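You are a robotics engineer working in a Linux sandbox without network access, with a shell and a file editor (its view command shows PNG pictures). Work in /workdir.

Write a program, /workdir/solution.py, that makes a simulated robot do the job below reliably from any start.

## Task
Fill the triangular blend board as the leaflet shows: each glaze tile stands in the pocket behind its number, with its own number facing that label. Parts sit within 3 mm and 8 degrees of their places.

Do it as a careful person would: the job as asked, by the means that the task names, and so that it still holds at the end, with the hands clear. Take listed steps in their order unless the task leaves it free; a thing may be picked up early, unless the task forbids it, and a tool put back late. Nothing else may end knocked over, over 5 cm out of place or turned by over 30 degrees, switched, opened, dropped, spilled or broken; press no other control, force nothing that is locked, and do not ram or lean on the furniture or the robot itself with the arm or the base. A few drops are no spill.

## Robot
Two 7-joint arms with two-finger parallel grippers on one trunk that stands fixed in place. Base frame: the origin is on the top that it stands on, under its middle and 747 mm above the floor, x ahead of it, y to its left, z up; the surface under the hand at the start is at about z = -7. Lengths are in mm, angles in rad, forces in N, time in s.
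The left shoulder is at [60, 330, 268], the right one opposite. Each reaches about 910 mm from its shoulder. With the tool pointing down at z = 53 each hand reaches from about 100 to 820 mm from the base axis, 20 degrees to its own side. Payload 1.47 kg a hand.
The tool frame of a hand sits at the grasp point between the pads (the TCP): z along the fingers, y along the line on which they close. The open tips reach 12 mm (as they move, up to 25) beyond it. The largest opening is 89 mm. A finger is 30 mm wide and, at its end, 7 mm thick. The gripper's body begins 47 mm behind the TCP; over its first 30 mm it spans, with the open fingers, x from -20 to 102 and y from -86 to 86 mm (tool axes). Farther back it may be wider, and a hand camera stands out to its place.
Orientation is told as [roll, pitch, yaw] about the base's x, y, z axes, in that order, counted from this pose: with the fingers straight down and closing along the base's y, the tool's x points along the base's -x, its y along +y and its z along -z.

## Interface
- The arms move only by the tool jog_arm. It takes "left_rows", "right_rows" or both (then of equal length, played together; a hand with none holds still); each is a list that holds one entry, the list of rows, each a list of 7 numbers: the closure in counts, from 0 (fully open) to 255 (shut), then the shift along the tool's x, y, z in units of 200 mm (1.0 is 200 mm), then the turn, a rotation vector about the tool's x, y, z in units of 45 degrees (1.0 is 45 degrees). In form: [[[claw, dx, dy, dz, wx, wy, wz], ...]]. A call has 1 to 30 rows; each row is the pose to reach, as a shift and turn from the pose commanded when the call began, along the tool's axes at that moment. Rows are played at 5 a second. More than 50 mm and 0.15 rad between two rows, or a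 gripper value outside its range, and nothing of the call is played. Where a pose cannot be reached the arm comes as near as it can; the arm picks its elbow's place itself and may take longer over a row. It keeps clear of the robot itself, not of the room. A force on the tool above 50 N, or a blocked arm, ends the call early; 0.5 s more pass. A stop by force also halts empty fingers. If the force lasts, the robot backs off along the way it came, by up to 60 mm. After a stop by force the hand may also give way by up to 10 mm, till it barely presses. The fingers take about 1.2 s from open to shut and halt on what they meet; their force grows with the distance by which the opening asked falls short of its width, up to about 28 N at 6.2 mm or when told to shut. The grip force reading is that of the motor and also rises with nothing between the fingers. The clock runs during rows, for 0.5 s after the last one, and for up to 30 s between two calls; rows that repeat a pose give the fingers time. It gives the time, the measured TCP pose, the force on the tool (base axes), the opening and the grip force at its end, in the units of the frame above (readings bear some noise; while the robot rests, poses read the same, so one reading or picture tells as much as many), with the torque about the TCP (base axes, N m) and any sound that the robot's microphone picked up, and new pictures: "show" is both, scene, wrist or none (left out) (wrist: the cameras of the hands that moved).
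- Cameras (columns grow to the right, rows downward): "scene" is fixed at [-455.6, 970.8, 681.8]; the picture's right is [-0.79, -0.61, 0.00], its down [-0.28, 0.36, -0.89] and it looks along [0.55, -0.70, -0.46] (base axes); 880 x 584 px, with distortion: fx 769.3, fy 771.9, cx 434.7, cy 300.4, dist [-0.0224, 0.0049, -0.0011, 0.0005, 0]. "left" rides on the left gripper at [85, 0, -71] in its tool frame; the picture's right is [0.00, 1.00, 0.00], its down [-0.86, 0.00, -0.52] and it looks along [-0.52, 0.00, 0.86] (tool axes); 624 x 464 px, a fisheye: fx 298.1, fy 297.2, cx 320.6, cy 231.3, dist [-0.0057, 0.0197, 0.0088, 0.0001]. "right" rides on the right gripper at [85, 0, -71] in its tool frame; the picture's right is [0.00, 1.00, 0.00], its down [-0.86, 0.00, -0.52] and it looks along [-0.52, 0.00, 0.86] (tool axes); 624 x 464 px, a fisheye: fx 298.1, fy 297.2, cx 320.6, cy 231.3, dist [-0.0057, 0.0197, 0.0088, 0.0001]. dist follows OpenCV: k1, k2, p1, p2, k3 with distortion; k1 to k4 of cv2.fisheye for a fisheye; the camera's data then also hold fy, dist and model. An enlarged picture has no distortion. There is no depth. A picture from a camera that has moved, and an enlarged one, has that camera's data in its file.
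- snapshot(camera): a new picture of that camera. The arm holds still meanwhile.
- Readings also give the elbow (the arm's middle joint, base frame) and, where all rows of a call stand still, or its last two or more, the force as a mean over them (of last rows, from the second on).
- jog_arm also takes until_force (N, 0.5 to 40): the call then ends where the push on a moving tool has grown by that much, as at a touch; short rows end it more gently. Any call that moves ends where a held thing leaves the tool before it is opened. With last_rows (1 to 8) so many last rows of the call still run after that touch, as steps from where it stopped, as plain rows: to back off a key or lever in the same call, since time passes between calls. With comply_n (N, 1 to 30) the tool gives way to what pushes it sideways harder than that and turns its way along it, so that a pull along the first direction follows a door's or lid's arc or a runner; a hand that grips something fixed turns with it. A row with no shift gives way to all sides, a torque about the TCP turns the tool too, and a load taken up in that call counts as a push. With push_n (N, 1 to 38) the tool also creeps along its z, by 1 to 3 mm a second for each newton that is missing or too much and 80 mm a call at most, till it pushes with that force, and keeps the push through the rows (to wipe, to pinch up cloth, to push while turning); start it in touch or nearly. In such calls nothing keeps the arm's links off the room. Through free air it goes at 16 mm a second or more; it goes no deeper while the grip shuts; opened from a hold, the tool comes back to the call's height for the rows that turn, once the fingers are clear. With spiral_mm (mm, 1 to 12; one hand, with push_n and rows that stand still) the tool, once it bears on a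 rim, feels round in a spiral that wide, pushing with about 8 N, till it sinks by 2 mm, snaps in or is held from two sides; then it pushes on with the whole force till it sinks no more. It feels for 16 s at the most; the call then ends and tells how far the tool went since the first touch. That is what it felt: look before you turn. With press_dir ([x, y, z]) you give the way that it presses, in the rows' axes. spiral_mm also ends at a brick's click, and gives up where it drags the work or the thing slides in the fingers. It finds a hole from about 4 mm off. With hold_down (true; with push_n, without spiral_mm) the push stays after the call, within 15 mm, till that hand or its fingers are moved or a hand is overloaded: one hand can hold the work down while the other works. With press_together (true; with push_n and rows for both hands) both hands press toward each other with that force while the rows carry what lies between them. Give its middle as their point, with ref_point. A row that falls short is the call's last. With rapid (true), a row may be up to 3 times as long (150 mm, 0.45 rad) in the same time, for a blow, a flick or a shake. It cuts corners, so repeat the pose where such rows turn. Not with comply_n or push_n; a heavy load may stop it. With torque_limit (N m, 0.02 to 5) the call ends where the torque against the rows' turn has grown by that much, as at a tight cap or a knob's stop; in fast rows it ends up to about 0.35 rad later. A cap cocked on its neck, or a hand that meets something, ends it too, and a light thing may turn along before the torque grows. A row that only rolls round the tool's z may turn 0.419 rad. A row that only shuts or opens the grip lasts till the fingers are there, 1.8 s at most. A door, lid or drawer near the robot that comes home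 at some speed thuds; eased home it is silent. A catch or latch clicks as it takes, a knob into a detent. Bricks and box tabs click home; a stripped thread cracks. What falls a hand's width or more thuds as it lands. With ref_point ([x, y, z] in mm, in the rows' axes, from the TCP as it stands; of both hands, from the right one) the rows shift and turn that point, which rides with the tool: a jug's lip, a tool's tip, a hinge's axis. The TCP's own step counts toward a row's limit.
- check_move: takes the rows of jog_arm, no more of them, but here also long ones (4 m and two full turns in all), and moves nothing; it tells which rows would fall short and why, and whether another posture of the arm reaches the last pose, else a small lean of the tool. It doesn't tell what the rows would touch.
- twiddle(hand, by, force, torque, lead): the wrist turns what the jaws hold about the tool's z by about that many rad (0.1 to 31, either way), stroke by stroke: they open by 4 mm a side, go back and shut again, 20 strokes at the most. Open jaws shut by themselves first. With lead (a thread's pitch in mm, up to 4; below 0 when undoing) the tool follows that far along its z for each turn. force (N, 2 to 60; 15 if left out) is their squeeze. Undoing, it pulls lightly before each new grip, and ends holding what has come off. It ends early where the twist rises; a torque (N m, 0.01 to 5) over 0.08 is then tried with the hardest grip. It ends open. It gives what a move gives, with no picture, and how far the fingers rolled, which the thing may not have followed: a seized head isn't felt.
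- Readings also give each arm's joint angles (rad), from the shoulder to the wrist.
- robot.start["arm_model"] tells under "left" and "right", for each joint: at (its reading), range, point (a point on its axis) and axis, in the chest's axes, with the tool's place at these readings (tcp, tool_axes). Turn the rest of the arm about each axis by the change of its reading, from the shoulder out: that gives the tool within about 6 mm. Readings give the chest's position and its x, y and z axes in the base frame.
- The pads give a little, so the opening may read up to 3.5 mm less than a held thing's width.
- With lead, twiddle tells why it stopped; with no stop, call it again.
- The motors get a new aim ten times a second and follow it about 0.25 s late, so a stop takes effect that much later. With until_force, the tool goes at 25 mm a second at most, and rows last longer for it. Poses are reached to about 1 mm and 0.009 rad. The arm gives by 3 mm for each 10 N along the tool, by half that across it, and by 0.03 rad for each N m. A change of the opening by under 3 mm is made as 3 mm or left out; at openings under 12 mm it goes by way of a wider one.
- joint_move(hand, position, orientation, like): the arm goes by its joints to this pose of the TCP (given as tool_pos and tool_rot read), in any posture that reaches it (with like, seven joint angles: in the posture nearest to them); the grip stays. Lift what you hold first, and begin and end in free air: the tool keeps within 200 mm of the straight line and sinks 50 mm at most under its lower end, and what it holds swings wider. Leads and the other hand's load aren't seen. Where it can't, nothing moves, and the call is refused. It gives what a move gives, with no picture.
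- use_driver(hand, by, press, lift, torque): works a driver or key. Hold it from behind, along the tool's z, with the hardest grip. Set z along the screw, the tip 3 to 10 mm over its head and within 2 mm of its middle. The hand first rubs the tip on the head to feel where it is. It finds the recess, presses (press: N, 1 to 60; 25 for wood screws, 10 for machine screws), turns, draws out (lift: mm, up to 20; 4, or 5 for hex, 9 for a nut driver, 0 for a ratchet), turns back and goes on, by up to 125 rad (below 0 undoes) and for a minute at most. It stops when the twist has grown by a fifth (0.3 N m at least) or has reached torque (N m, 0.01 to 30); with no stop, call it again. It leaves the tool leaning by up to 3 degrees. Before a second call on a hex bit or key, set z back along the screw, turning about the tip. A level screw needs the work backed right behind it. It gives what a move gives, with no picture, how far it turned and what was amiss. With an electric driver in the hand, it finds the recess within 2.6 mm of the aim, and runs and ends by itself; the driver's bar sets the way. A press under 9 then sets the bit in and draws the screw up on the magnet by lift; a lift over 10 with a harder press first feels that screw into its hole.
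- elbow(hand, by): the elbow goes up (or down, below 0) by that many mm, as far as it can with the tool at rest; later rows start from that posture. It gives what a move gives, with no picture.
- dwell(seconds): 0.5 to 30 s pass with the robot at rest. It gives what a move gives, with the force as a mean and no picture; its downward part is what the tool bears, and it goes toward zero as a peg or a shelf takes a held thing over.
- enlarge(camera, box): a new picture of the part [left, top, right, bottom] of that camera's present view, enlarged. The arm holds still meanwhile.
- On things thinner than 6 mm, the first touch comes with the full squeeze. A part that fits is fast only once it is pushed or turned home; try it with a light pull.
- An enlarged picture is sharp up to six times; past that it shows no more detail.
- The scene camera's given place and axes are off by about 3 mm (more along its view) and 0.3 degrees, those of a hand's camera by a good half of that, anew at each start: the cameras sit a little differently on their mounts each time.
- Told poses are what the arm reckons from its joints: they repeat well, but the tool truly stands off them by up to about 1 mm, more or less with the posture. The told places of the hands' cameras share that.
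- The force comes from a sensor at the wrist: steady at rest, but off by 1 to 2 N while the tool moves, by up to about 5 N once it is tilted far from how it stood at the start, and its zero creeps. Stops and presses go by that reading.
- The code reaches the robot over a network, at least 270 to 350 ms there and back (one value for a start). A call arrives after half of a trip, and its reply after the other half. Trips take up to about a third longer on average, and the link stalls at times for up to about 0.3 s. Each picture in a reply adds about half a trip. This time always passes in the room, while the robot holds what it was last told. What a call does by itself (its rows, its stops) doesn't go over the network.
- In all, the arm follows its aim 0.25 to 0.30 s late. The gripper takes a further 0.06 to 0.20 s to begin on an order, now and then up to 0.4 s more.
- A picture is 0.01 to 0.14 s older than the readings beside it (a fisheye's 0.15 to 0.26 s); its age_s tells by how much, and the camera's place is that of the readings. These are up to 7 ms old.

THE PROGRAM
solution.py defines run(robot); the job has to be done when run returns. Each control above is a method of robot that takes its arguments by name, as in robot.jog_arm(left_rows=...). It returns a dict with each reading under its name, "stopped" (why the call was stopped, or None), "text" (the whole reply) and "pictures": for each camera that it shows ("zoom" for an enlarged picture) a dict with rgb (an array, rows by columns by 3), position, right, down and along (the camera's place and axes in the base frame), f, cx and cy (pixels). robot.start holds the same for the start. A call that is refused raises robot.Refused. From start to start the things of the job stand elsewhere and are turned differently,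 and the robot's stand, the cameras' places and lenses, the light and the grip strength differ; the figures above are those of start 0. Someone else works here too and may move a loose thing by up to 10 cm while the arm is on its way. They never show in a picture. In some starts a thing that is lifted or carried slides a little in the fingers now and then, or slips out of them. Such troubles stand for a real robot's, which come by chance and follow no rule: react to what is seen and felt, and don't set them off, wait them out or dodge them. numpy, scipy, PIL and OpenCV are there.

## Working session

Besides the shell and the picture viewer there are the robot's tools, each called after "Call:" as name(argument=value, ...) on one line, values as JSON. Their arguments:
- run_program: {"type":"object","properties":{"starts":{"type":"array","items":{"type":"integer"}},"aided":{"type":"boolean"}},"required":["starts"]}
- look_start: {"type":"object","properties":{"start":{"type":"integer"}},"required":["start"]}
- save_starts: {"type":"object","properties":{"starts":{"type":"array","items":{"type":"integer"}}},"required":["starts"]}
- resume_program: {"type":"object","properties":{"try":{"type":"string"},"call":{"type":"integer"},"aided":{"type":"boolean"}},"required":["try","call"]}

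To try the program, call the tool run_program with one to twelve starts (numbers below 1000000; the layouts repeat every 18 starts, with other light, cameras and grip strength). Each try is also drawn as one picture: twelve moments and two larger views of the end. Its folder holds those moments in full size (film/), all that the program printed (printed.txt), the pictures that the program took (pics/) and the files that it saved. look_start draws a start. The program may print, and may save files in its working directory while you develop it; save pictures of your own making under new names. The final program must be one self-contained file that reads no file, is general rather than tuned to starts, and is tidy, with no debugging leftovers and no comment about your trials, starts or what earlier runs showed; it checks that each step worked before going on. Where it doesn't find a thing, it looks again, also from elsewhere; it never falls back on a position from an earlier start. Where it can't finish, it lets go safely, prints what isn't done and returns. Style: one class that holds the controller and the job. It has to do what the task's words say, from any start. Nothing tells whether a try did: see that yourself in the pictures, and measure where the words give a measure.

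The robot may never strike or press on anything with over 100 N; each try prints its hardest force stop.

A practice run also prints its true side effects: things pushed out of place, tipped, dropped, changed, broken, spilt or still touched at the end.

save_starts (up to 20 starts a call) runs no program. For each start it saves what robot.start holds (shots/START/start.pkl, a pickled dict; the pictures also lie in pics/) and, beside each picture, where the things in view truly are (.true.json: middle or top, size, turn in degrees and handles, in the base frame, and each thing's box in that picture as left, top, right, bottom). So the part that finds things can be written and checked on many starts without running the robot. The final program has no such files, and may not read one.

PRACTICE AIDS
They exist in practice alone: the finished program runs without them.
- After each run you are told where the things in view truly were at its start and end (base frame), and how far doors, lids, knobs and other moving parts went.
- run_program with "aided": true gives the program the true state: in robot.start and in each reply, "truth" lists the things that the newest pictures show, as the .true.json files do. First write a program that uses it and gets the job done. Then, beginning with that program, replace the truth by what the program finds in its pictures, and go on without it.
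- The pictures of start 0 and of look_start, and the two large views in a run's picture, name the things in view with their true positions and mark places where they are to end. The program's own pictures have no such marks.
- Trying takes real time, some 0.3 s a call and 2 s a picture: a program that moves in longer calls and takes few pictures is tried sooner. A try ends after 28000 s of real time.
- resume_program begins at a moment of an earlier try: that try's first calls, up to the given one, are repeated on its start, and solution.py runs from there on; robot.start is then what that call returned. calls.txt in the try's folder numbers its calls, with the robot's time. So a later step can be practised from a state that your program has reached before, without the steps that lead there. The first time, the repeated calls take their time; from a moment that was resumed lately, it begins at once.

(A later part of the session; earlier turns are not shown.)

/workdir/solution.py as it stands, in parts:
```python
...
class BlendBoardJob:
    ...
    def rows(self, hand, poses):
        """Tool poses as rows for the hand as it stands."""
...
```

```bash
cd /workdir && cat src/58_reading.py src/60_tiles.py src/70_planning.py
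```

```text
    # ---------------------------------------------------------------- numbers and colours

    def patch(self, view, pose, half_width, half_height):
        """What the view shows of a rectangle in a pose's x-y plane, as seen from straight above."""
        x, y = np.meshgrid(np.arange(-half_width, half_width, 0.25), np.arange(half_height, -half_height, -0.25))
        points = self.apply(pose, self.scale * np.dstack([x, y, 0 * x]))
        return self.sample(view.rgb, self.project(view, points)).astype(np.float32)

    def learn_labels(self, sightings):
        """Takes each number's shape and colour from the board's label, in the view that shows it best."""
        fields = self.label_points(NUMBER_FIELD, [(0.5, 0.5), (-0.28, 0.5), (-0.6, 0), (1, 1), (-0.6, 1), (1, 0)])
        for number, points in enumerate(fields, start=1):
            view, pose = max(sightings, key=lambda each: self.in_sight(each[0], self.apply(each[1], points)).all()
                             * np.ptp(self.project(each[0], self.apply(each[1], points)), axis=0).prod())
            digits = self.patch(view, pose @ self.pose(*points[0]), 9.5, 5.9)
            white = np.percentile(digits, 80, axis=(0, 1))
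            digits = np.pad(np.minimum(digits / white, 1).mean(axis=2), 12, constant_values=1)
            self.figures[number] = [cv2.getRectSubPix(cv2.resize(digits, None, fx=size, fy=size), (64, 46),
                                                      (np.array(digits.shape[::-1]) * size - 1) / 2)
                                    for size in (0.88, 0.94, 1.0, 1.06)]
            self.glazes[number] = np.median(self.patch(view, pose @ self.pose(*points[1]), 4, 4), axis=(0, 1)) / white

    def read_face(self, view, pose):
        """Reads the tile's face that is turned to the camera. Gives the pose that has this face as its front, and
        the number on it: 0 if the face is bare, None if it cannot be told."""
        eye = self.apply(np.linalg.inv(pose), view.pose[:3, 3]) - self.scale * np.array(TILE_NUMBER)
        pose = pose @ self.pose(yaw=np.pi) if eye[1] > 0 else pose
        label = pose @ self.pose(*self.scale * np.array(TILE_NUMBER), roll=np.pi / 2)
        corners = self.apply(label, [(-8, -6, 0), (8, -6, 0), (8, 6, 0), (-8, 6, 0)])
        if abs(eye[1]) < 0.2 * np.linalg.norm(eye) or not self.in_sight(view, corners).all():
            return pose, None
        face = self.patch(view, label, 9.5, 9.5).mean(axis=2)
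        scores = sorted((max(cv2.matchTemplate(face, figure, cv2.TM_CCOEFF_NORMED).max() for figure in figures), number)
                        for number, figures in self.figures.items())
        self.dbg = scores[-1][0], scores[-2][0], 0
        if scores[-1][0] > 0.75 and scores[-1][0] - scores[-2][0] > 0.04:
            return pose, scores[-1][1]
        return pose, 0 if scores[-1][0] < 0.6 else None

    def glaze_of(self, views, pose):
        """The colour of a tile's glaze, with the table taken as white."""
        slab = self.apply(pose, self.scale * np.array([(x, 0, z) for x in (-11, -4, 4, 11) for z in (29, 36, 43, 50)]))
        x, y = np.meshgrid(np.arange(-150, 151, 10.0), np.arange(-150, 151, 10.0))
        around = np.dstack([x + pose[0, 3], y + pose[1, 3], np.full_like(x, self.table)]).reshape(-1, 3)
        colours = []
        for view in views:
            if self.in_sight(view, slab).all() and self.gap(view.pose, pose)[0] < 600:
                table = self.sample(view.rgb, self.project(view, around[self.in_sight(view, around)]))
                table = np.median(table[table.min(axis=1) >= np.median(table.min(axis=1))], axis=0)
                colours += sorted(self.sample(view.rgb, self.project(view, slab)) / (table + 1), key=np.min)[:8]
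        return np.median(colours, axis=0) if colours else np.ones(3)

    @staticmethod
    def colour_gap(a, b):
        """How unlike two colours are; hue counts most, since gloss and shade change the rest."""
        (a, b) = np.log(np.array([a, b]) + 0.1) @ np.array([(1, -1, 0), (0.5, 0.5, -1), (0.33, 0.33, 0.33)]).T
        strength = np.clip(a[:2] @ b[:2] / (b[:2] @ b[:2] + 1e-6), 0.7, 1.3)
        return np.linalg.norm(np.r_[(a[:2] - strength * b[:2]) / 0.06, (a[2] - b[2]) / 0.17])

    # ---------------------------------------------------------------- finding the tiles

    def stand_out(self, views, shapes):
        """For shapes, each a set of points: how far each point looks darker than the table around it."""
        total, weights = np.zeros(shapes.shape[:-1]), np.zeros(len(shapes))
        for view in views:
            weight = self.trust(view, shapes.mean(axis=1))
            if weight.any():
                detail = view.focal[0] / (view.pose[2, 3] - self.table)
                shrink = min(1.0, 1 / detail)
                low = cv2.resize(view.tones.min(axis=2), None, fx=shrink, fy=shrink, interpolation=cv2.INTER_AREA)
                setting = ndimage.grey_closing(low, int(36 * detail * shrink) * 2 + 1)
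                low = ndimage.grey_opening(low, int(5 * detail * shrink) * 2 + 3)
                mask = cv2.GaussianBlur(np.clip((0.92 - low / (setting + 1)) / 0.14, 0, 1), (0, 0), 1.5)
                pixels = (self.project(view, shapes[weight > 0]) + 0.5) * shrink - 0.5
                total[weight > 0] += weight[weight > 0, None] * self.sample(mask, pixels)
                weights += weight
        return total / np.maximum(weights, 0.3)[:, None]

    def board_distance(self, points):
        """How far points are outside the board's outline, seen from above."""
        local = self.apply(np.linalg.inv(self.board), points)[..., None, :2] - BOARD_OUTLINE * self.scale
        sides = np.roll(BOARD_OUTLINE, -1, axis=0) - BOARD_OUTLINE
        return (local * sides[:, ::-1] * [1, -1] / np.linalg.norm(sides, axis=1, keepdims=True)).sum(-1).max(-1)

    def leaflet_distance(self, points):
        local = self.apply(np.linalg.inv(self.leaflet.pose), points)
        beyond = np.maximum(self.leaflet.left - local[..., 0], local[..., 0] - self.leaflet.right)
        return np.maximum(np.maximum(beyond, -local[..., 1]), points[..., 2] - 320)

    def best_fits(self, views, poses, spread, limit):
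        """Fits tiles from the most promising of many poses; gives (pose, support) of distinct tiles, clearest first."""
        scores, tries, found = self.outline_contrast(views, poses), np.zeros(len(poses)), []
        middles = poses[:, :3, 3] + 30 * poses[:, :3, 2]
        while len(found) < limit and scores.max(initial=0) > 0.3:
            best = scores.argmax()
            near = sorted(views, key=lambda view: -self.trust(view, middles[best, None])[0])[:4]
            near = [view for view in near if self.trust(view, middles[best, None])[0] > 0]
            found.append(self.fit(near, self.tile_edges, poses[best], spread, (4, 3, 2, 1)))
            distance = np.linalg.norm(middles - middles[best], axis=1)
            tries[distance < 24] += 4 if found[-1][1] > 0.8 else 2 if found[-1][1] < 0.3 else 1
            alike = np.abs((poses[:, :3, :3] * poses[best, :3, :3]).sum(axis=1)).min(axis=1) > 0.9
            scores[(alike & (distance < 6)) | (tries >= 4)] = 0
        tiles = []
        for pose, support in sorted(found, key=lambda each: -each[1]):
            if support > 0.4 and all(self.tile_spacing(pose, other) > 22 for other, _ in tiles):
                tiles.append((pose, support))
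        return tiles

    def tile_spacing(self, a, b):
        return np.linalg.norm(self.apply(a, (0, 0, 30)) - self.apply(b, (0, 0, 30)))

    def standing_tiles(self, views, middle, half_size):
        """The tiles that stand on the table within a rectangle."""
        x, y = np.meshgrid(*(np.arange(m - h, m + h, 4.0) for m, h in zip(middle, half_size)))
        spots = np.dstack([x, y, np.full_like(x, self.table)]).reshape(-1, 3)
        robot = np.min([np.hypot(*(spots - middle)[:, :2].T) for middle, _ in ROBOT_FEET], axis=0)
        spots = spots[(self.board_distance(spots) > 8) & (self.leaflet_distance(spots) > 0) & (robot > 72)]
        axis = self.scale * np.array([(0, 0, 4), (0, 0, 20), (0, 0, 36), (0, 0, 52)])
        spots = spots[self.stand_out(views, spots[:, None] + axis).min(axis=1) > 0.55]
        poses = np.tile([self.pose(yaw=yaw) for yaw in np.arange(12) * np.pi / 12], (len(spots), 1, 1, 1))
        poses[:, :, :3, 3] = spots[:, None]
        return self.best_fits(views, poses.reshape(-1, 4, 4), STANDING, 6 + np.prod(half_size) / 2500)

    # ---------------------------------------------------------------- planning

    def pocket(self, number, board=None):
        """The pose of a tile that stands in its pocket."""
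        x, y, _ = self.scale * POCKETS[number - 1]
        return (self.board if board is None else board) @ self.pose(x, y, -self.scale * POCKET_DEPTH)

    def tile_poses(self, ignore=None):
        return [tile.pose for tile in [*self.loose, *self.seated.values()] if tile is not ignore]

    def distance_to_things(self, points, ignore=None):
        """How far points are from the table, the board, the leaflet and the tiles."""
        over_board = np.maximum(self.board_distance(points), points[..., 2] - self.board[2, 3])
        distance = np.minimum(np.minimum(points[..., 2] - self.table, over_board), self.leaflet_distance(points))
        low = points[..., 2] < self.table + 220
        for pose in self.tile_poses(ignore):
            local = self.apply(np.linalg.inv(pose), points[low]) / self.scale
            for middle, half in (((0, 0, 4), (16, 12, 4)), ((0, 0, 30), (16, 6.5, 30))):
                outside = np.linalg.norm(np.maximum(np.abs(local - middle) - half, 0), axis=-1)
                distance[low] = np.minimum(distance[low], self.scale * outside)
        return distance

    def grips(self, pose, leans, edgewise):
        """Ways to take a tile at this pose by its faces or edges, each with the tool's pose in the tile's frame."""
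        found = []
        for axis, sign, lean in itertools.product((1, 0) if edgewise else (1,), (1, -1), leans):
            closing = sign * pose[:3, axis]
            if abs(closing[2]) < 0.5:
                tool = self.pose(yaw=np.arctan2(-closing[0], closing[1]), roll=np.arcsin(closing[2]))
                tool = tool @ self.pose(pitch=lean) @ TOOL_DOWN
                tool[:3, 3] = self.apply(pose, (0, 0, 44 * self.scale)) - 8 * tool[:3, 2]
                width = 2 * TILE_PARTS[2][1][axis] * self.scale
                found.append(Record(name=(axis, sign, lean), tool=np.linalg.inv(pose) @ tool, lean=lean, width=width,
                                    opening=width + 20))
        return found

    def margins(self, hand, poses, opening, ignore):
        """How much room is to spare at tool poses and above them; below zero there is too little."""
        poses = np.asarray(poses)
        robot, things = self.clearance(hand, np.vstack([poses, self.raised(poses, 50)]), opening, ignore)
        return np.minimum(robot - 4, 2 * (things - 3)).reshape(2, -1).min(axis=0)

    def stretch(self, hand, pose):
        """A cost for working far from the hand's own shoulder."""
        return 0.06 * max(0, np.hypot(*(pose[:2, 3] - self.arms[hand].shoulder[:2])) - 480)

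    def direct_plans(self, tile, pose, number):
        """The pairs of hand and grip that take the tile from this pose into its pocket, best first."""
        grips, plans = self.grips(pose, (0.0, 0.15, -0.15, 0.3, -0.3, 0.45, -0.45), False), []
        for hand in HANDS:
            ends = [end @ grip.tool for end in (pose, self.pocket(number)) for grip in grips]
            margins = self.margins(hand, ends, grips[0].opening, tile).reshape(2, -1).min(axis=0)
            ease = 2 * (hand == self.working) - self.stretch(hand, pose) - self.stretch(hand, self.pocket(number))
            plans += [(min(margin, 25) - 30 * abs(grip.lean) + ease - grip.name[1], hand, grip)
                      for grip, margin in zip(grips, margins) if margin > 4 and (hand, grip.name) not in tile.failed]
        return [plan[1:] for plan in sorted(plans, key=lambda plan: -plan[0])]

    def free_spots(self, tile):
        """Places on the table with room for a tile and the fingers, the handiest first."""
        x, y = np.meshgrid(np.arange(150, 481, 30.0), np.arange(-510, 511, 30.0))
        spots = np.dstack([x, y, np.full_like(x, self.table)]).reshape(-1, 3)
        room = np.minimum(self.board_distance(spots) + 15, self.leaflet_distance(spots) - 30)
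        for pose in self.tile_poses(tile):
            room = np.minimum(room, np.linalg.norm(spots - self.apply(pose, (0, 0, 30)) * [1, 1, 0], axis=1) - 15)
        reach = [np.hypot(*(spots - arm.shoulder)[:, :2].T) for arm in self.arms.values()]
        merit = np.minimum(room, 70) - 0.1 * np.abs(np.subtract(reach, 380)).sum(axis=0)
        chosen = []
        for spot in spots[room > 45][np.argsort(-merit[room > 45])]:
            if all(np.linalg.norm(spot - other) > 80 for other in chosen):
                chosen.append(spot)
        return chosen

    def resting_place(self, hand, tile, grip, number):
        """Where the hand, with this grip, can stand the tile so that it is easy to go on from; or None."""
        yaws = self.yaw_of(self.board) + np.pi / 6 * np.array([0, 1, -1, 2, -2, 3, -3, 4, -4, 5, -5, 6])
        poses = np.array([self.pose(*spot, yaw) for spot in self.free_spots(tile) for yaw in yaws]).reshape(-1, 4, 4)
        if len(poses):
            poses = poses[self.margins(hand, poses @ grip.tool, grip.opening, tile) > 10]
        return next((pose for pose in poses[:40] if self.direct_plans(tile, pose, number)),
                    poses[0] if len(poses) else None)

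    def relay_plans(self, tile):
        """The pairs of hand and grip that can lift the tile at all, best first."""
        grips, plans = self.grips(tile.pose, np.round(np.arange(-1.05, 1.1, 0.15), 2), True), []
        for hand, width in itertools.product(HANDS, {grip.width for grip in grips}):
            alike = [grip for grip in grips if grip.width == width]
            margins = self.margins(hand, [tile.pose @ grip.tool for grip in alike], alike[0].opening, tile)
            plans += [(min(margin, 20) - 8 * abs(grip.lean) + 4 * grip.name[0], hand, grip)
                      for grip, margin in zip(alike, margins) if margin > -15 and (hand, grip.name) not in tile.failed]
        return [plan[1:] for plan in sorted(plans, key=lambda plan: -plan[0])]
```

```bash
cd /workdir && cat src/80_job.py dev/wrap.py dev/build.py dev/lib.py
```

```text
    # ---------------------------------------------------------------- keeping track of things

    def survey(self, hand):
        """Wide views of the table all round the hand's shoulder."""
        self.use(hand)
        views = []
        for bearing in (1.2, 0.75, 0.3, -0.15, -0.65, -1.1):
            if self.travel(hand, self.survey_pose(hand, bearing, 360, 270), 200):
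                views.append(self.wide_view(hand))
        return views

    def study_board(self, hand):
        """Close views of the board from different sides."""
        corners = self.apply(self.board, self.label_points(NUMBER_FIELD, [(-0.8, -0.3), (1.2, -0.3), (0.2, 3.3)]))
        corners, views = corners.reshape(-1, 3), []
        for side, points, distance in ((0, corners, 330), (1.5, corners[9:27], 220), (-1.5, corners[9:27], 220)):
            azimuth = self.yaw_of(self.board) - np.pi / 2 + side
            angles = [(azimuth + turn, elevation, distance + more, aside) for more in (0, 60)
                      for turn in (0, 0.4, -0.4) for elevation in (1.15, 1.3) for aside in (0, 0.5, -0.5)]
            if self.look_at(hand, points, angles):
                views.append(self.close_view(hand, points))
        return views

    def first_look(self):
        """Finds the board, the leaflet and the tiles, and calibrates the cameras on the board."""
        hands = sorted(HANDS, key=lambda hand: abs(self.tool(hand)[1, 3]))
        for hand in hands[::-1]:
            self.rise(hand, 360)
        if not self.swing(hands[1], self.parking_pose(hands[1])):
            self.park(hands[1])
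        views = [view for hand in hands for view in self.survey(hand)]
        sightings = [each for each in ((view, self.spot_board(view)) for view in views) if each[1] is not None]
        if len(sightings) < 2:
            raise self.GiveUp("the board was not found")
        self.calibrate(sightings)
        self.leaflet = self.find_leaflet(views)
        closer = [view for hand in hands[::-1] for view in self.study_board(hand)]
        sightings = [(view, self.sight_board(view, self.board)) for view in views + closer]
        sightings = [each for each in sightings if each[1] is not None]
        self.learn_labels(sightings)
        self.calibrate(sightings)
        for view in views:
            view.pose = view.told @ self.mounts[view.hand]
        self.update_tiles(views, (310, 0), (330, 700))
        self.note("calibrated", len(closer), len(sightings), self.board[:3, 3], self.scale, self.table, len(self.loose))

    def update_tiles(self, views, middle, half_size):
        """Brings the list of loose tiles up to date with what the views show of a rectangle of the table."""
        found, kept = self.standing_tiles(views, middle, half_size), []
        for tile in self.loose:
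            match = next((each for each in found if self.tile_spacing(each[0], tile.pose) < 12), None)
            centre = self.apply(tile.pose, [(0, 0, 5), (0, 0, 50)])
            watched = (np.abs(tile.pose[:2, 3] - middle) < np.subtract(half_size, 12)).all() and any(
                self.trust(view, centre).min() > 0.6 and self.in_sight(view, centre, self.tile_poses(tile), 40).all()
                for view in views)
            if match is not None:
                found = [each for each in found if each is not match]
                if match[1] > tile.support + 0.1:
                    tile.pose, tile.support = self.turned_like(match[0], tile.pose), match[1]
            if match is not None or not watched:
                kept.append(tile)
        self.loose = kept + [Record(pose=self.turned_like(pose, self.board), support=support, number=None, failed=set(),
                                    glaze=self.glaze_of(views, pose)) for pose, support in found]

    def turned_like(self, pose, other):
        """The tile's pose, or the same with front and back swapped, whichever is more like the other pose."""
        return pose @ self.pose(yaw=np.pi * (np.trace(pose[:3, :2].T @ other[:3, :2]) < 0))

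    def likeliest(self, number):
        """The loose tile that was read as this number, else the one that its colour speaks for; or None."""
        known = {tile.number: tile for tile in self.loose}
        if number in known:
            return known[number]
        tiles = [tile for tile in self.loose if tile.number is None]
        numbers = [each for each in self.glazes if each not in known and each not in self.seated]
        if not tiles:
            return None
        costs = np.array([[min(self.colour_gap(tile.glaze, self.glazes[each]), 12) + 25 * max(0, 0.8 - tile.support)
                           for each in numbers] for tile in tiles])
        chosen = dict(zip(*linear_sum_assignment(costs.T)))
        return tiles[chosen.get(numbers.index(number), costs[:, numbers.index(number)].argmin())]

    def inspect(self, tile, number):
        """Looks closely at a tile, from both sides if need be, to read it. False if it is not there any more."""
        for _ in range(3):
            plans = self.direct_plans(tile, tile.pose, number) or self.relay_plans(tile)
            hands = sorted(HANDS, key=lambda hand: not plans or hand != plans[0][0])
            points = self.apply(tile.pose, self.scale * np.array([(-9, -7, 41), (9, -7, 41), (0, -7, 54), (0, -12, 8)]))
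            front = self.yaw_of(tile.pose) - np.pi / 2
            angles = [(front + turn, elevation, distance, aside) for distance in (190, 270) for aside in (0, 0.5, -0.5)
                      for turn in (0.5, -0.5, 0, 0.9, -0.9) for elevation in (0.95, 1.1)]
            hand = next((hand for hand in hands if self.look_at(hand, points, angles, self.tile_poses(tile))), None)
            if hand is None:
                return True
            self.update_tiles([self.wide_view(hand)], tile.pose[:2, 3], (140, 140))
            if not any(tile is each for each in self.loose):
                return False
            view = self.close_view(hand, self.apply(tile.pose, 45 * np.vstack([np.eye(3), -np.eye(3)]) + (0, 0, 30)))
            found = self.standing_tiles([view], tile.pose[:2, 3], (14, 14))
            if not found or found[0][1] < 0.55:
                self.loose = [each for each in self.loose if each is not tile]
                return False
            pose, tile.support = self.fit([view], self.tile_edges, found[0][0], STANDING, (1.5, 1, 0.6))
            pose, reading = self.read_face(view, pose)
            tile.pose = pose if reading else pose @ self.pose(yaw=np.pi)
            if reading:
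                for other in self.loose:
                    other.number = None if other.number == reading else other.number
                tile.number = reading
                break
        return True

    # ---------------------------------------------------------------- handling

    def holding(self, hand, grip):
        return grip.width - 5 < self.readings[hand + "_gripper_width"] < grip.width + 2.5

    def pick(self, hand, tile, grip):
        """Takes the tile and lifts it. False if it had moved, could not be reached or is not in the fingers."""
        self.use(hand)
        self.opening[hand] = grip.opening
        tile.failed.add((hand, grip.name))
        if not self.travel(hand, self.raised(tile.pose @ grip.tool, 48), self.safe_height()):
            return False
        self.raise_elbow(hand)
        if not self.in_reach(hand, self.line(self.tool(hand), tile.pose @ grip.tool, 10)):
            return False
        tile.failed.discard((hand, grip.name))
        view = self.close_view(hand, self.apply(tile.pose, 40 * np.vstack([np.eye(3), -np.eye(3)]) + (0, 0, 30)))
        pose, support = self.fit([view], self.tile_edges, tile.pose, (3, 3, 1.5, 0.003, 0.003, 0.05))
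        self.note("pregrasp", support, (np.linalg.inv(tile.pose) @ pose)[:3, 3])
        if support < 0.55:
            return False
        tile.pose = self.pose(*pose[:3, 3], self.yaw_of(pose))
        goal = tile.pose @ grip.tool
        self.follow(hand, [self.raised(goal, 40)])
        if self.follow(hand, [goal], step=10, until_force=6):
            if self.gap(self.tool(hand), goal)[0] > 0.6:
                self.follow(hand, [goal])
            self.set_opening(hand, 0)
            if self.holding(hand, grip):
                self.held = np.linalg.inv(self.tool(hand)) @ tile.pose
                self.note("grasp", self.readings[hand + "_gripper_width"], self.readings[hand + "_ft_force"],
                          (self.held @ grip.tool)[:3, 3])
                self.held = np.linalg.inv(grip.tool)
                self.loose = [each for each in self.loose if each is not tile]
                return self.rise(hand, self.safe_height()) and self.holding(hand, grip)
            self.set_opening(hand, grip.opening)
        self.rise(hand, self.safe_height())
        return False

    def let_go(self, hand, grip):
        self.set_opening(hand, grip.opening)
        self.rise(hand, self.tool(hand)[2, 3] + 55)

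    def put_down(self, hand, tile, grip, number):
        """Stands the held tile on a free spot of the table."""
        pose = self.resting_place(hand, tile, grip, number)
        if pose is None:
            pose = tile.pose
        goal = pose @ np.linalg.inv(self.held)
        self.travel(hand, self.raised(goal, 15), self.safe_height())
        self.follow(hand, [self.raised(goal, -8)], step=3, until_force=3)
        tile.pose = self.tool(hand) @ self.held
        tile.pose, tile.failed = self.pose(*tile.pose[:2, 3], self.table, self.yaw_of(tile.pose)), set()
        self.loose.append(tile)
        self.let_go(hand, grip)

    def aim(self, hand, number):
        """Sees the held tile and its pocket in one picture; gives the tool pose that puts the one into the other."""
        pocket, tile = self.pocket(number), self.tool(hand) @ self.held
        around = self.scale * np.array([(50, 0, 7), (-50, 0, 7), (0, 40, 7), (0, -80, 7)])
        view = self.close_view(hand, np.vstack([self.apply(pocket, around), self.apply(tile, [(0, 0, 0), (0, 0, 62)])]))
        tile, support = self.fit([view], lambda v, p: self.tile_edges(v, p, on_table=False), tile,
                                 (2, 2, 1, 0.004, 0.01, 0.004), (3, 2, 1.2, 0.8, 0.6))
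        board = self.sight_board(view, self.board, self.tile_poses() + [tile])
        self.note("aim", support, (np.linalg.inv(self.tool(hand) @ self.held) @ tile)[:3, 3],
                  None if board is None else (np.linalg.inv(self.board) @ board)[:3, 3])
        if board is None or support < 0.4:
            return None
        board = self.pose(*self.pocket(number, board)[:3, 3], self.yaw_of(board))
        tile[:3, :3] = (self.tool(hand) @ self.held)[:3, :3]
        return board @ np.linalg.inv(tile) @ self.tool(hand)

    def seat(self, hand, tile, grip, number):
        """Carries the held tile to its pocket and stands it in."""
        goal = self.pocket(number) @ np.linalg.inv(self.held)
        if not self.travel(hand, self.raised(goal, 66 * self.scale + 4), self.safe_height()):
            return False
        self.raise_elbow(hand)
        goal = self.aim(hand, number)
        depth = POCKET_DEPTH * self.scale
        for _ in range(4):
            if goal is None or not self.follow(hand, [self.raised(goal, depth + 7)], step=20):
                return False
            goal = self.aim(hand, number)
            if goal is None:
                return False
            for _ in range(3):
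                self.follow(hand, [self.raised(goal, depth + 3)])
                error = (np.linalg.inv(goal @ self.held) @ self.tool(hand) @ self.held)[:3, 3]
                if np.hypot(*error[:2]) < 0.2:
                    break
            self.follow(hand, [self.raised(goal, -5)], step=2, until_force=4)
            end = (np.linalg.inv(goal @ self.held) @ self.tool(hand) @ self.held)[:3, 3]
            self.note("down", error, end, self.readings[hand + "_ft_force"], self.readings["stopped"])
            if end[2] < depth / 2:
                tile.pose, self.seated[number] = self.pocket(number), tile
                self.let_go(hand, grip)
                return True
        return False

    def fill(self, number):
        """Gets the tile with this number into its pocket."""
        for _ in range(12):
            tile = self.likeliest(number)
            if tile is None:
                return False
            if not self.inspect(tile, number) or tile.number not in (number, None):
                self.note("not it", tile.number)
                continue
            plans = self.direct_plans(tile, tile.pose, number) if tile.number else []
            direct, plans = bool(plans), plans or self.relay_plans(tile)
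            if not plans:
                return False
            hand, grip = plans[0]
            self.note("plan", number, tile.number, direct, hand, grip.name, tile.pose[:3, 3])
            if not self.pick(hand, tile, grip):
                self.note("pick failed", self.readings["stopped"])
                continue
            if direct and self.seat(hand, tile, grip, number):
                return True
            if self.holding(hand, grip):
                self.put_down(hand, tile, grip, number)
        return False

    def run(self):
        self.first_look()
        for number in range(1, 16):
            if not self.fill(number):
                print("not done:", number)
                break
        self.study_board("left")


import json, pickle, time, traceback
NAMES = "one two three four five six seven eight nine ten eleven twelve thirteen fourteen fifteen".split()
np.set_printoptions(suppress=True, precision=2, linewidth=200)
class Spy:
    def __init__(s, r):
        s.r = r; s.start = r.start; s.Refused = r.Refused; s.T = {}; s.n = 0; s.job = None; s.take(r.start)
    def take(s, r):
        for t in r.get('truth') or []: s.T[t['name']] = t
    def __getattr__(s, n):
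        def f(**k):
            s.n += 1
            r = getattr(s.r, n)(**k)
            if r.get('pictures'): s.take(r)
            if r.get('stopped') and 'until_force' not in k or (r.get('stopped') and 'touch' not in r['stopped'] and 'grown' not in r['stopped']): s.job.note('STOP', n, r['stopped'])
            if n == 'check_move' and 'fall short' in r['text']: s.job.note('SHORT', r['text'][:260].replace('\n', ' '))
            if 'sound' in r['text'].lower() or 'thud' in r['text'].lower(): s.job.note('SOUND', [l for l in r['text'].split('\n') if 'sound' in l.lower() or 'thud' in l.lower()])
            return r
        return f
class Dev(BlendBoardJob):
    def note(s, *a):
        print(f"[{s.robot.n} t{s.readings['time']:.0f}]", *[round(float(x), 2) if isinstance(x, (float, np.floating)) else x for x in a], file=s.log, flush=True)
        if a[0] in ('plan', 'not it'):
            s.plans = getattr(s, 'plans', 0) + 1
            if s.plans > len(s.seated) + SLACK: raise RuntimeError('too much trouble')
    def as_view(s, hand, picture):
        v = super().as_view(hand, picture)
        if hasattr(s, 'kept'):
            import inspect as I
            d = {k: x for k, x in vars(v).items() if k != 'tones'}; d['rgb'] = cv2.imencode('.jpg', v.rgb[:, :, ::-1], [1, 94, cv2.IMWRITE_JPEG_SAMPLING_FACTOR, cv2.IMWRITE_JPEG_SAMPLING_FACTOR_444])[1]
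            d.update(kind=I.stack()[2].function, call=s.robot.n, truth=dict(s.robot.T), state=pickle.dumps({k: getattr(s, k, None) for k in ('board', 'scale', 'table', 'held', 'loose', 'seated', 'leaflet', 'mounts')}))
            s.kept.append(d); s.note('  view', len(s.kept) - 1, d['kind'], hand) if VERBOSE else None
        return v
VERBOSE = True; SLACK = 4
def run(robot):
    spy = Spy(robot); j = Dev(spy); spy.job = j; j.kept = []; j.log = open('log.txt', 'w')
    try: j.run()
    except Exception: traceback.print_exc(); traceback.print_exc(file=j.log)
    finally:
        j.note('END cpu', time.process_time(), 'seated', sorted(j.seated))
        pickle.dump(dict(views=j.kept, figures=j.figures, glazes=j.glazes, start={k: v for k, v in robot.start.items()}), open('data.pkl', 'wb'))
import glob,os,sys,re
parts=sorted(glob.glob('/workdir/src/*.py'))
head=''.join(open(f).read() for f in parts if os.path.basename(f)<'05')
body=''.join(open(f).read() for f in parts if '05'<=os.path.basename(f)<'90')
src=head+'\n\nclass BlendBoardJob:\n'+body.rstrip()+'\n'
if len(sys.argv)>1 and sys.argv[1]=='final':
    src=re.sub(r'^ *self\.(note\(|dbg = ).*\n( +.*  #~\n)*','',src,flags=re.M)+'\n\ndef run(robot):\n    BlendBoardJob(robot).run()\n'
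else:
    src+=open('/workdir/dev/wrap.py').read()+''.join(open(f).read() for f in sys.argv[1:])
open('/workdir/solution.py','w').write(src); compile(src,'solution.py','exec'); print(len(src.split('\n')),'lines')
import os; os.environ['OMP_NUM_THREADS']=os.environ['OPENBLAS_NUM_THREADS']='1'
import sys,glob,time; sys.path.insert(0,'/workdir/dev')
parts=sorted(glob.glob('/workdir/src/*.py'))
src=''.join(open(f).read() for f in parts if os.path.basename(f)<'05')+'\n\nclass J:\n'+''.join(open(f).read() for f in parts if '10'<=os.path.basename(f)<'90')
open('/tmp/libsrc.py','w').write(src); exec(compile(src,'/tmp/libsrc.py','exec'))
from data import *
np.set_printoptions(suppress=True,precision=2,linewidth=200)
def prep(d):
    for v in d.views:
        if not hasattr(v,'told'): v.told=v.pose.copy()
        v.tones=cv2.GaussianBlur(16*np.sqrt(v.rgb,dtype=np.float32),(0,0),.7)
    return d
def mk():
    j=J(); j.scale=1.; j.seated={}; j.table=0.; j.mounts={h:np.eye(4) for h in HANDS}; j.fine_ridges=j.tile_ridges(4); j.coarse_ridges=j.tile_ridges(12); return j
def draw(j,v,P,col=(0,255,0),im=None,r=12):
    im=v.rgb.copy() if im is None else im
    for p in j.project(v,P).reshape(-1,2): 
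        if np.abs(p).max()<5000: cv2.circle(im,tuple(np.round(p*16).astype(int)),r,col,-1,cv2.LINE_AA,4)
    return im
def rload(r):
    f=sorted(glob.glob(f'/workdir/runs/{r}*/data.pkl'))[-1]; d=pickle.load(open(f,'rb')); V=[]
    for v in d['views']:
        v=dict(v); v['rgb']=cv2.imdecode(v['rgb'],1)[:,:,::-1].copy(); V.append(Record(**v))
    return Record(views=V,figures=d['figures'],glazes=d['glazes'],start=d['start'])
def at(d,i):
    v=d.views[i]; v.tones=cv2.GaussianBlur(16*np.sqrt(v.rgb,dtype=np.float32),(0,0),.7)
    j=J(Record(start=d.start)) if not hasattr(d,'j') else d.j; d.j=j; j.note=lambda *a:print('  note',*a)
    vars(j).update(pickle.loads(v.state)); j.figures=d.figures; j.glazes=d.glazes; return j,v
def tr(v,n): return v.truth.get(f'number {NAMES[n-1]} tile' if isinstance(n,int) else n)
```

View /workdir/start0/pics/000_scene.png

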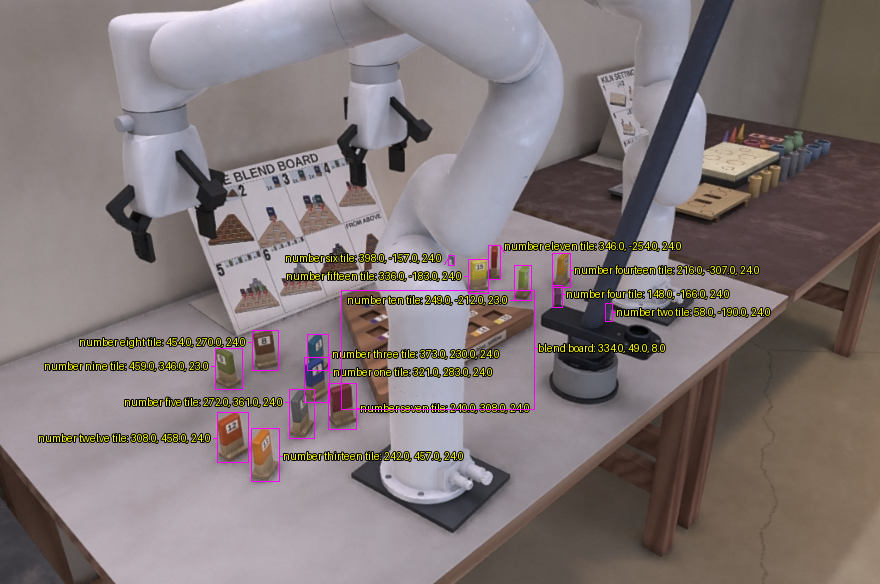

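```bash
cd /workdir && ls runs | tail -4; R=$(ls -d runs/010*); ls $R; grep -v "  view" $R/log.txt | cut -c1-200 | grep -v "as much as was asked'*$" | head -90; sed -n 60,110p $R/calls.txt | cut -c1-160
```

```text
008_start6
008_start8
009_start0
010_start0
calls.txt
data.pkl
film
film.png
log.txt
pics
printed.txt
solution.py
[74 t142] calibrated 6 12 [338.11  49.82  25.42] 1.05 -4.57 21
[84 t176] plan 1 1 True left (1, -1, 0.0) [320.01 284.02  -4.33]
[89 t183] pregrasp 1.0 [ 0.11 -0.17 -0.19]
[93 t191] grasp 12.7 [0.1, -0.3, -0.1] [-0.31  0.35 -0.47]
[98 t196] aim 0.96 [ 0.86 -1.09 -0.27] [ 0.18 -0.81  0.32]
[100 t198] aim 1.0 [-0.72 -0.45  0.4 ] [ 0.42 -1.04  0.28]
[104 t202] STOP jog_arm stopped in row 4 (left hand): the force on the tool changed by as much as was asked; the commanded pose now lies on the row's line, as far along as the tool got
[104 t204] down [ 0.58 -0.54 10.27] [ 0.18 -0.08  6.47] [0.3, 0.6, -0.6] stopped in row 4 (left hand): the force on the tool changed by as much as was asked; the commanded pose now lies on the row's l
[106 t205] aim 1.0 [-0.51 -0.59  0.34] [ 0.39 -1.    0.23]
[110 t209] STOP jog_arm stopped in row 8 (left hand): the force on the tool changed by as much as was asked; the commanded pose now lies on the row's line, as far along as the tool got
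[110 t211] down [ 0.46 -0.55  9.79] [-0.06  0.6   0.39] [0.1, 0.1, 0.2] stopped in row 8 (left hand): the force on the tool changed by as much as was asked; the commanded pose now lies on the row's li
[117 t220] plan 2 2 True left (1, 1, -0.15) [  59.77 -189.03   -5.22]
[122 t226] pregrasp 0.94 [ 1.03  0.12 -0.8 ]
[125 t232] grasp 12.4 [0.1, -0.5, 0.1] [ 0.04 -0.33  0.02]
[133 t251] aim 1.0 [0.75 0.73 0.32] [-0.1   0.   -0.02]
[135 t253] aim 1.0 [0.32 0.79 1.1 ] [-0.23  0.11 -0.01]
[139 t257] STOP jog_arm stopped in row 8 (left hand): the force on the tool changed by as much as was asked; the commanded pose now lies on the row's line, as far along as the tool got
[139 t259] down [-0.37  0.76 10.97] [0.63 0.72 0.17] [0.0, -0.3, 0.6] stopped in row 8 (left hand): the force on the tool changed by as much as was asked; the commanded pose now lies on the row's line
[147 t271] plan 3 3 True left (1, -1, -0.15) [371.53 231.44  -4.63]
[151 t277] pregrasp 0.93 [ 0.47  0.08 -0.17]
[154 t283] grasp 12.7 [0.2, 0.1, 0.1] [-0.49 -0.4  -0.02]
[159 t288] aim 0.96 [-1.71 -1.14 -0.13] [ 0.54 -0.99  0.47]
[161 t290] aim 0.92 [-1.77 -0.84  0.41] [ 0.28 -0.88  0.18]
[165 t294] STOP jog_arm stopped in row 4 (left hand): the force on the tool changed by as much as was asked; the commanded pose now lies on the row's line, as far along as the tool got
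[165 t296] down [0.42 0.05 9.76] [-0.19  0.09  6.86] [0.2, 0.6, -0.6] stopped in row 4 (left hand): the force on the tool changed by as much as was asked; the commanded pose now lies on the row's line
[167 t297] aim 0.97 [-0.77 -0.22  1.1 ] [ 0.42 -0.75  0.3 ]
[171 t301] STOP jog_arm stopped in row 4 (left hand): the force on the tool changed by as much as was asked; the commanded pose now lies on the row's line, as far along as the tool got
[171 t303] down [-0.21  0.18 10.42] [ 0.02 -0.18  6.62] [0.1, 0.1, -0.8] stopped in row 4 (left hand): the force on the tool changed by as much as was asked; the commanded pose now lies on the row's l
[173 t304] aim 0.97 [-0.96 -0.63  0.51] [ 0.39 -0.84 -0.12]
[177 t308] STOP jog_arm stopped in row 7 (left hand): the force on the tool changed by as much as was asked; the commanded pose now lies on the row's line, as far along as the tool got
[177 t310] down [ 0.44 -0.34 10.37] [-0.03 -0.29  0.97] [0.0, 0.0, 0.2] stopped in row 7 (left hand): the force on the tool changed by as much as was asked; the commanded pose now lies on the row's li
[184 t318] plan 4 4 True left (1, -1, 0.15) [ 148.24 -164.68   -3.76]
[189 t326] pregrasp 0.9 [ 0.2  -0.57 -0.34]
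[192 t332] grasp 12.7 [0.2, 0.0, -0.1] [0.05 0.06 0.11]
[197 t337] aim 1.0 [ 0.01 -0.68  0.14] [ 0.04 -1.04 -0.28]
[199 t340] aim 1.0 [-0.56 -0.33  0.06] [-0.16 -0.88  0.01]
[203 t344] STOP jog_arm stopped in row 7 (left hand): the force on the tool changed by as much as was asked; the commanded pose now lies on the row's line, as far along as the tool got
[203 t346] down [-0.53 -0.59  9.91] [0.07 0.38 1.11] [-0.1, 0.0, 0.2] stopped in row 7 (left hand): the force on the tool changed by as much as was asked; the commanded pose now lies on the row's line
[206 t349] plan 5 None False left (1, 1, np.float64(0.15)) [271.15 360.65  -3.58]
[212 t360] pregrasp 0.91 [-0.31  0.63  0.28]
[215 t366] grasp 12.4 [-0.1, -0.3, -0.2] [0.09 0.25 0.02]
[220 t372] STOP jog_arm stopped in row 7 (left hand): the force on the tool changed by as much as was asked; the commanded pose now lies on the row's line, as far along as the tool got
[228 t388] plan 5 5 True left (1, -1, 0.0) [419.8  179.93  -3.44]
[232 t393] pregrasp 0.96 [ 0.47  0.2  -0.17]
[236 t401] grasp 12.7 [0.2, -0.1, 0.0] [-0.31  0.1   0.13]
[242 t407] aim 0.86 [ 0.42 -0.47 -0.4 ] [ 0.06 -0.87  0.14]
[244 t409] aim 1.0 [ 1.   -0.3  -0.74] [ 0.58 -0.59  0.11]
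[248 t413] STOP jog_arm stopped in row 7 (left hand): the force on the tool changed by as much as was asked; the commanded pose now lies on the row's line, as far along as the tool got
[248 t415] down [-0.33 -0.13  9.61] [ 0.07 -0.24  0.91] [-0.2, -0.3, 0.5] stopped in row 7 (left hand): the force on the tool changed by as much as was asked; the commanded pose now lies on the row's 
[263 t448] plan 6 6 False left (0, 1, np.float64(0.0)) [ 397.65 -156.6    -3.18]
[274 t474] pregrasp 0.96 [-0.26 -0.02 -1.31]
[277 t481] grasp 31.9 [0.0, -0.3, 0.1] [-0.07 -0.47  0.6 ]
[282 t487] STOP jog_arm stopped in row 7 (left hand): the force on the tool changed by as much as was asked; the commanded pose now lies on the row's line, as far along as the tool got
[289 t500] plan 6 6 True left (1, -1, 0.0) [420.07 180.27  -3.66]
[293 t505] pregrasp 0.93 [ 0.49  0.21 -0.08]
[297 t512] grasp 12.4 [-0.1, -0.1, 0.4] [-0.08 -0.21 -0.35]
[302 t518] aim 1.0 [ 0.21 -0.38 -0.48] [-0.19 -0.89 -0.24]
[304 t520] aim 1.0 [-0.2  -0.38  0.18] [ 0.14 -0.73  0.26]
[308 t524] STOP jog_arm stopped in row 7 (left hand): the force on the tool changed by as much as was asked; the commanded pose now lies on the row's line, as far along as the tool got
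[308 t526] down [-0.28 -0.27 10.82] [0.09 0.07 1.02] [-0.5, 0.2, 0.5] stopped in row 7 (left hand): the force on the tool changed by as much as was asked; the commanded pose now lies on the row's line
[316 t538] not it None
[320 t543] not it 13
[325 t556] not it 12
Traceback (most recent call last):
  File "solution.py", line 1198, in run
    try: j.run()
         ~~~~~^^
  File "solution.py", line 1157, in run
    if not self.fill(number):
           ~~~~~~~~~^^^^^^^^
  File "solution.py", line 1137, in fill
    self.note("not it", tile.number)
    ~~~~~~~~~^^^^^^^^^^^^^^^^^^^^^^^
  File "solution.py", line 1186, in note
    if s.plans > len(s.seated) + SLACK: raise RuntimeError('too much trouble')
                                        ^^^^^^^^^^^^^^^^^^^^^^^^^^^^^^^^^^^^^^
RuntimeError: too much trouble
[325 t556] END cpu 18.91 seated [1, 2, 3, 4, 5, 6]
60 103.1 s jog_arm
61 107.3 s joint_move
62 111.3 s joint_move
63 111.7 s check_move
64 117.8 s jog_arm
65 121.9 s jog_arm
66 122.3 s enlarge
67 122.9 s check_move
68 128.7 s jog_arm
69 133.1 s jog_arm
70 133.5 s enlarge
71 134.1 s check_move
72 140.2 s jog_arm
73 142.3 s jog_arm
74 142.7 s enlarge
75 149.4 s check_move
76 155.4 s jog_arm
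77 157.3 s jog_arm
78 161.6 s joint_move
79 165.6 s joint_move
80 165.9 s check_move
81 172.4 s jog_arm
82 176.2 s jog_arm
83 176.6 s snapshot
84 177.4 s enlarge
85 178.0 s check_move
86 181.4 s jog_arm
87 183.3 s elbow
88 183.6 s check_move
89 184.1 s enlarge
90 185.3 s jog_arm
91 187.8 s jog_arm
92 188.9 s jog_arm
93 190.6 s jog_arm
94 190.9 s check_move
95 192.6 s jog_arm
96 193.0 s check_move
97 195.9 s jog_arm
98 196.3 s enlarge
99 198.0 s jog_arm
100 198.4 s enlarge
101 199.7 s jog_arm
102 200.8 s jog_arm
103 202.0 s jog_arm
104 203.8 s jog_arm
105 205.0 s jog_arm
106 205.4 s enlarge
107 206.7 s jog_arm
108 207.7 s jog_arm
109 208.9 s jog_arm
110 211.4 s jog_arm
```

```bash
cd /workdir && cat > dev/exp1.py <<'EOF'
import numpy as np, os
from scipy.spatial.transform import Rotation as R
np.set_printoptions(suppress=True, precision=2, linewidth=200)
def run(robot):
    log=open('log.txt','w')
    def P(*a): print(*a,file=log,flush=True)
    P(list(robot.start.keys()), os.getcwd(), os.path.exists('/workdir/runs'))
    def T(r):
        M=np.eye(4); M[:3,:3]=R.from_euler('xyz',r['left_tool_rot']).as_matrix()@np.diag([-1,1,-1]); M[:3,3]=r['left_tool_pos']; return M
    T0=T(robot.start); cmd=np.zeros(3); last=[robot.start]
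    def meas(r):
        D=np.linalg.inv(T0)@T(r); return D[:3,3], R.from_matrix(D[:3,:3]).as_rotvec()*1000
    def jog(d,n=1,hold=0,**k):
        nonlocal cmd
        d=np.array(d,float); rows=[[255,*(d*(i+1)/n/200),0,0,0] for i in range(n)]; rows+=[rows[-1]]*hold
        r=robot.jog_arm(left_rows=[rows],**k); cmd=cmd+d; m,w=meas(r); last[0]=r
        P(f"t{r['time']:.1f}",'d',d,'meas',m,'err',m-cmd,'rot',w,r['left_ft_force'],(r['stopped'] or '')[:200]); return r
    jog((0,0,-12),4); jog((0,0,0)); jog((0,0,0),hold=8)
    for ax in (0,1):
        for s in (.3,.3,.3,-.3,-.3,-.3,1,-1,3,-3):
            jog(np.eye(3)[ax]*s)
    for i in range(2):
        jog((0,0,-9),3); jog((0,0,3)); jog((0,0,3)); jog((0,0,3))
    for off in ((1.5,0),(0,1.5),(-2,2),(1,-2.5),(0,-.3)):
        m,_=meas(last[0]); jog(np.r_[off,-9]-m)
        r=jog((0,0,0),3,push_n=8,spiral_mm=4); P(r['text'][:400].replace('\n',' | '))
        m,_=meas(r); jog((0,0,-12-m[2]),4); cmd=meas(last[0])[0]
EOF
cp dev/exp1.py solution.py
```

```text
(no output)
```

Call:
resume_program(try="010_start0", call=110, aided=true)

```text
start 0: the program ran to its end; ended at 342 s after 46 calls; force stops 0; side effects: gb tile1 is still touched; picture: runs/011_start0/film.png
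truly, at the start (base frame, mm): number one tile middle [321.0, 283.0, 24.0], turned -89.0 degrees; number two tile middle [58.0, -190.0, 24.0], turned -64.0 degrees; number three tile middle [373.0, 230.0, 24.0], turned -72.0 degrees; number four tile middle [148.0, -166.0, 24.0], turned -55.0 degrees; number five tile middle [272.0, 361.0, 24.0], turned -67.0 degrees; number six tile middle [398.0, -157.0, 24.0], turned -109.0 degrees; number seven tile middle [240.0, 308.0, 24.0], turned 70.0 degrees; number eight tile middle [454.0, 270.0, 24.0], turned -118.0 degrees; number nine tile middle [459.0, 346.0, 23.0], turned -179.0 degrees; number ten tile middle [249.0, -212.0, 23.0], turned -75.0 degrees; number eleven tile middle [346.0, -254.0, 24.0], turned -56.0 degrees; number twelve tile middle [308.0, 458.0, 24.0], turned -92.0 degrees; number thirteen tile middle [242.0, 457.0, 24.0], turned -67.0 degrees; number fourteen tile middle [216.0, -307.0, 24.0], turned -84.0 degrees; number fifteen tile middle [336.0, -183.0, 24.0], turned -121.0 degrees; blend board middle [334.0, 49.0, 8.0], turned -96.0 degrees
truly, at the end (base frame, mm): number one tile middle [445.0, 38.0, 55.0], turned -98.0 degrees; number two tile middle [58.0, -190.0, 24.0], turned -64.0 degrees; number three tile middle [373.0, 230.0, 24.0], turned -72.0 degrees; number four tile middle [148.0, -166.0, 24.0], turned -55.0 degrees; number five tile middle [272.0, 361.0, 24.0], turned -67.0 degrees; number six tile middle [398.0, -157.0, 24.0], turned -109.0 degrees; number seven tile middle [240.0, 308.0, 24.0], turned 70.0 degrees; number eight tile middle [454.0, 270.0, 24.0], turned -118.0 degrees; number nine tile middle [459.0, 346.0, 23.0], turned -179.0 degrees; number ten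 tile middle [249.0, -212.0, 23.0], turned -75.0 degrees; number eleven tile middle [346.0, -254.0, 24.0], turned -56.0 degrees; number twelve tile middle [308.0, 458.0, 24.0], turned -92.0 degrees; number thirteen tile middle [242.0, 457.0, 24.0], turned -67.0 degrees; number fourteen tile middle [216.0, -307.0, 24.0], turned -84.0 degrees; number fifteen tile middle [336.0, -183.0, 24.0], turned -121.0 degrees; blend board middle [327.0, 50.0, 8.0], turned -96.0 degrees
```

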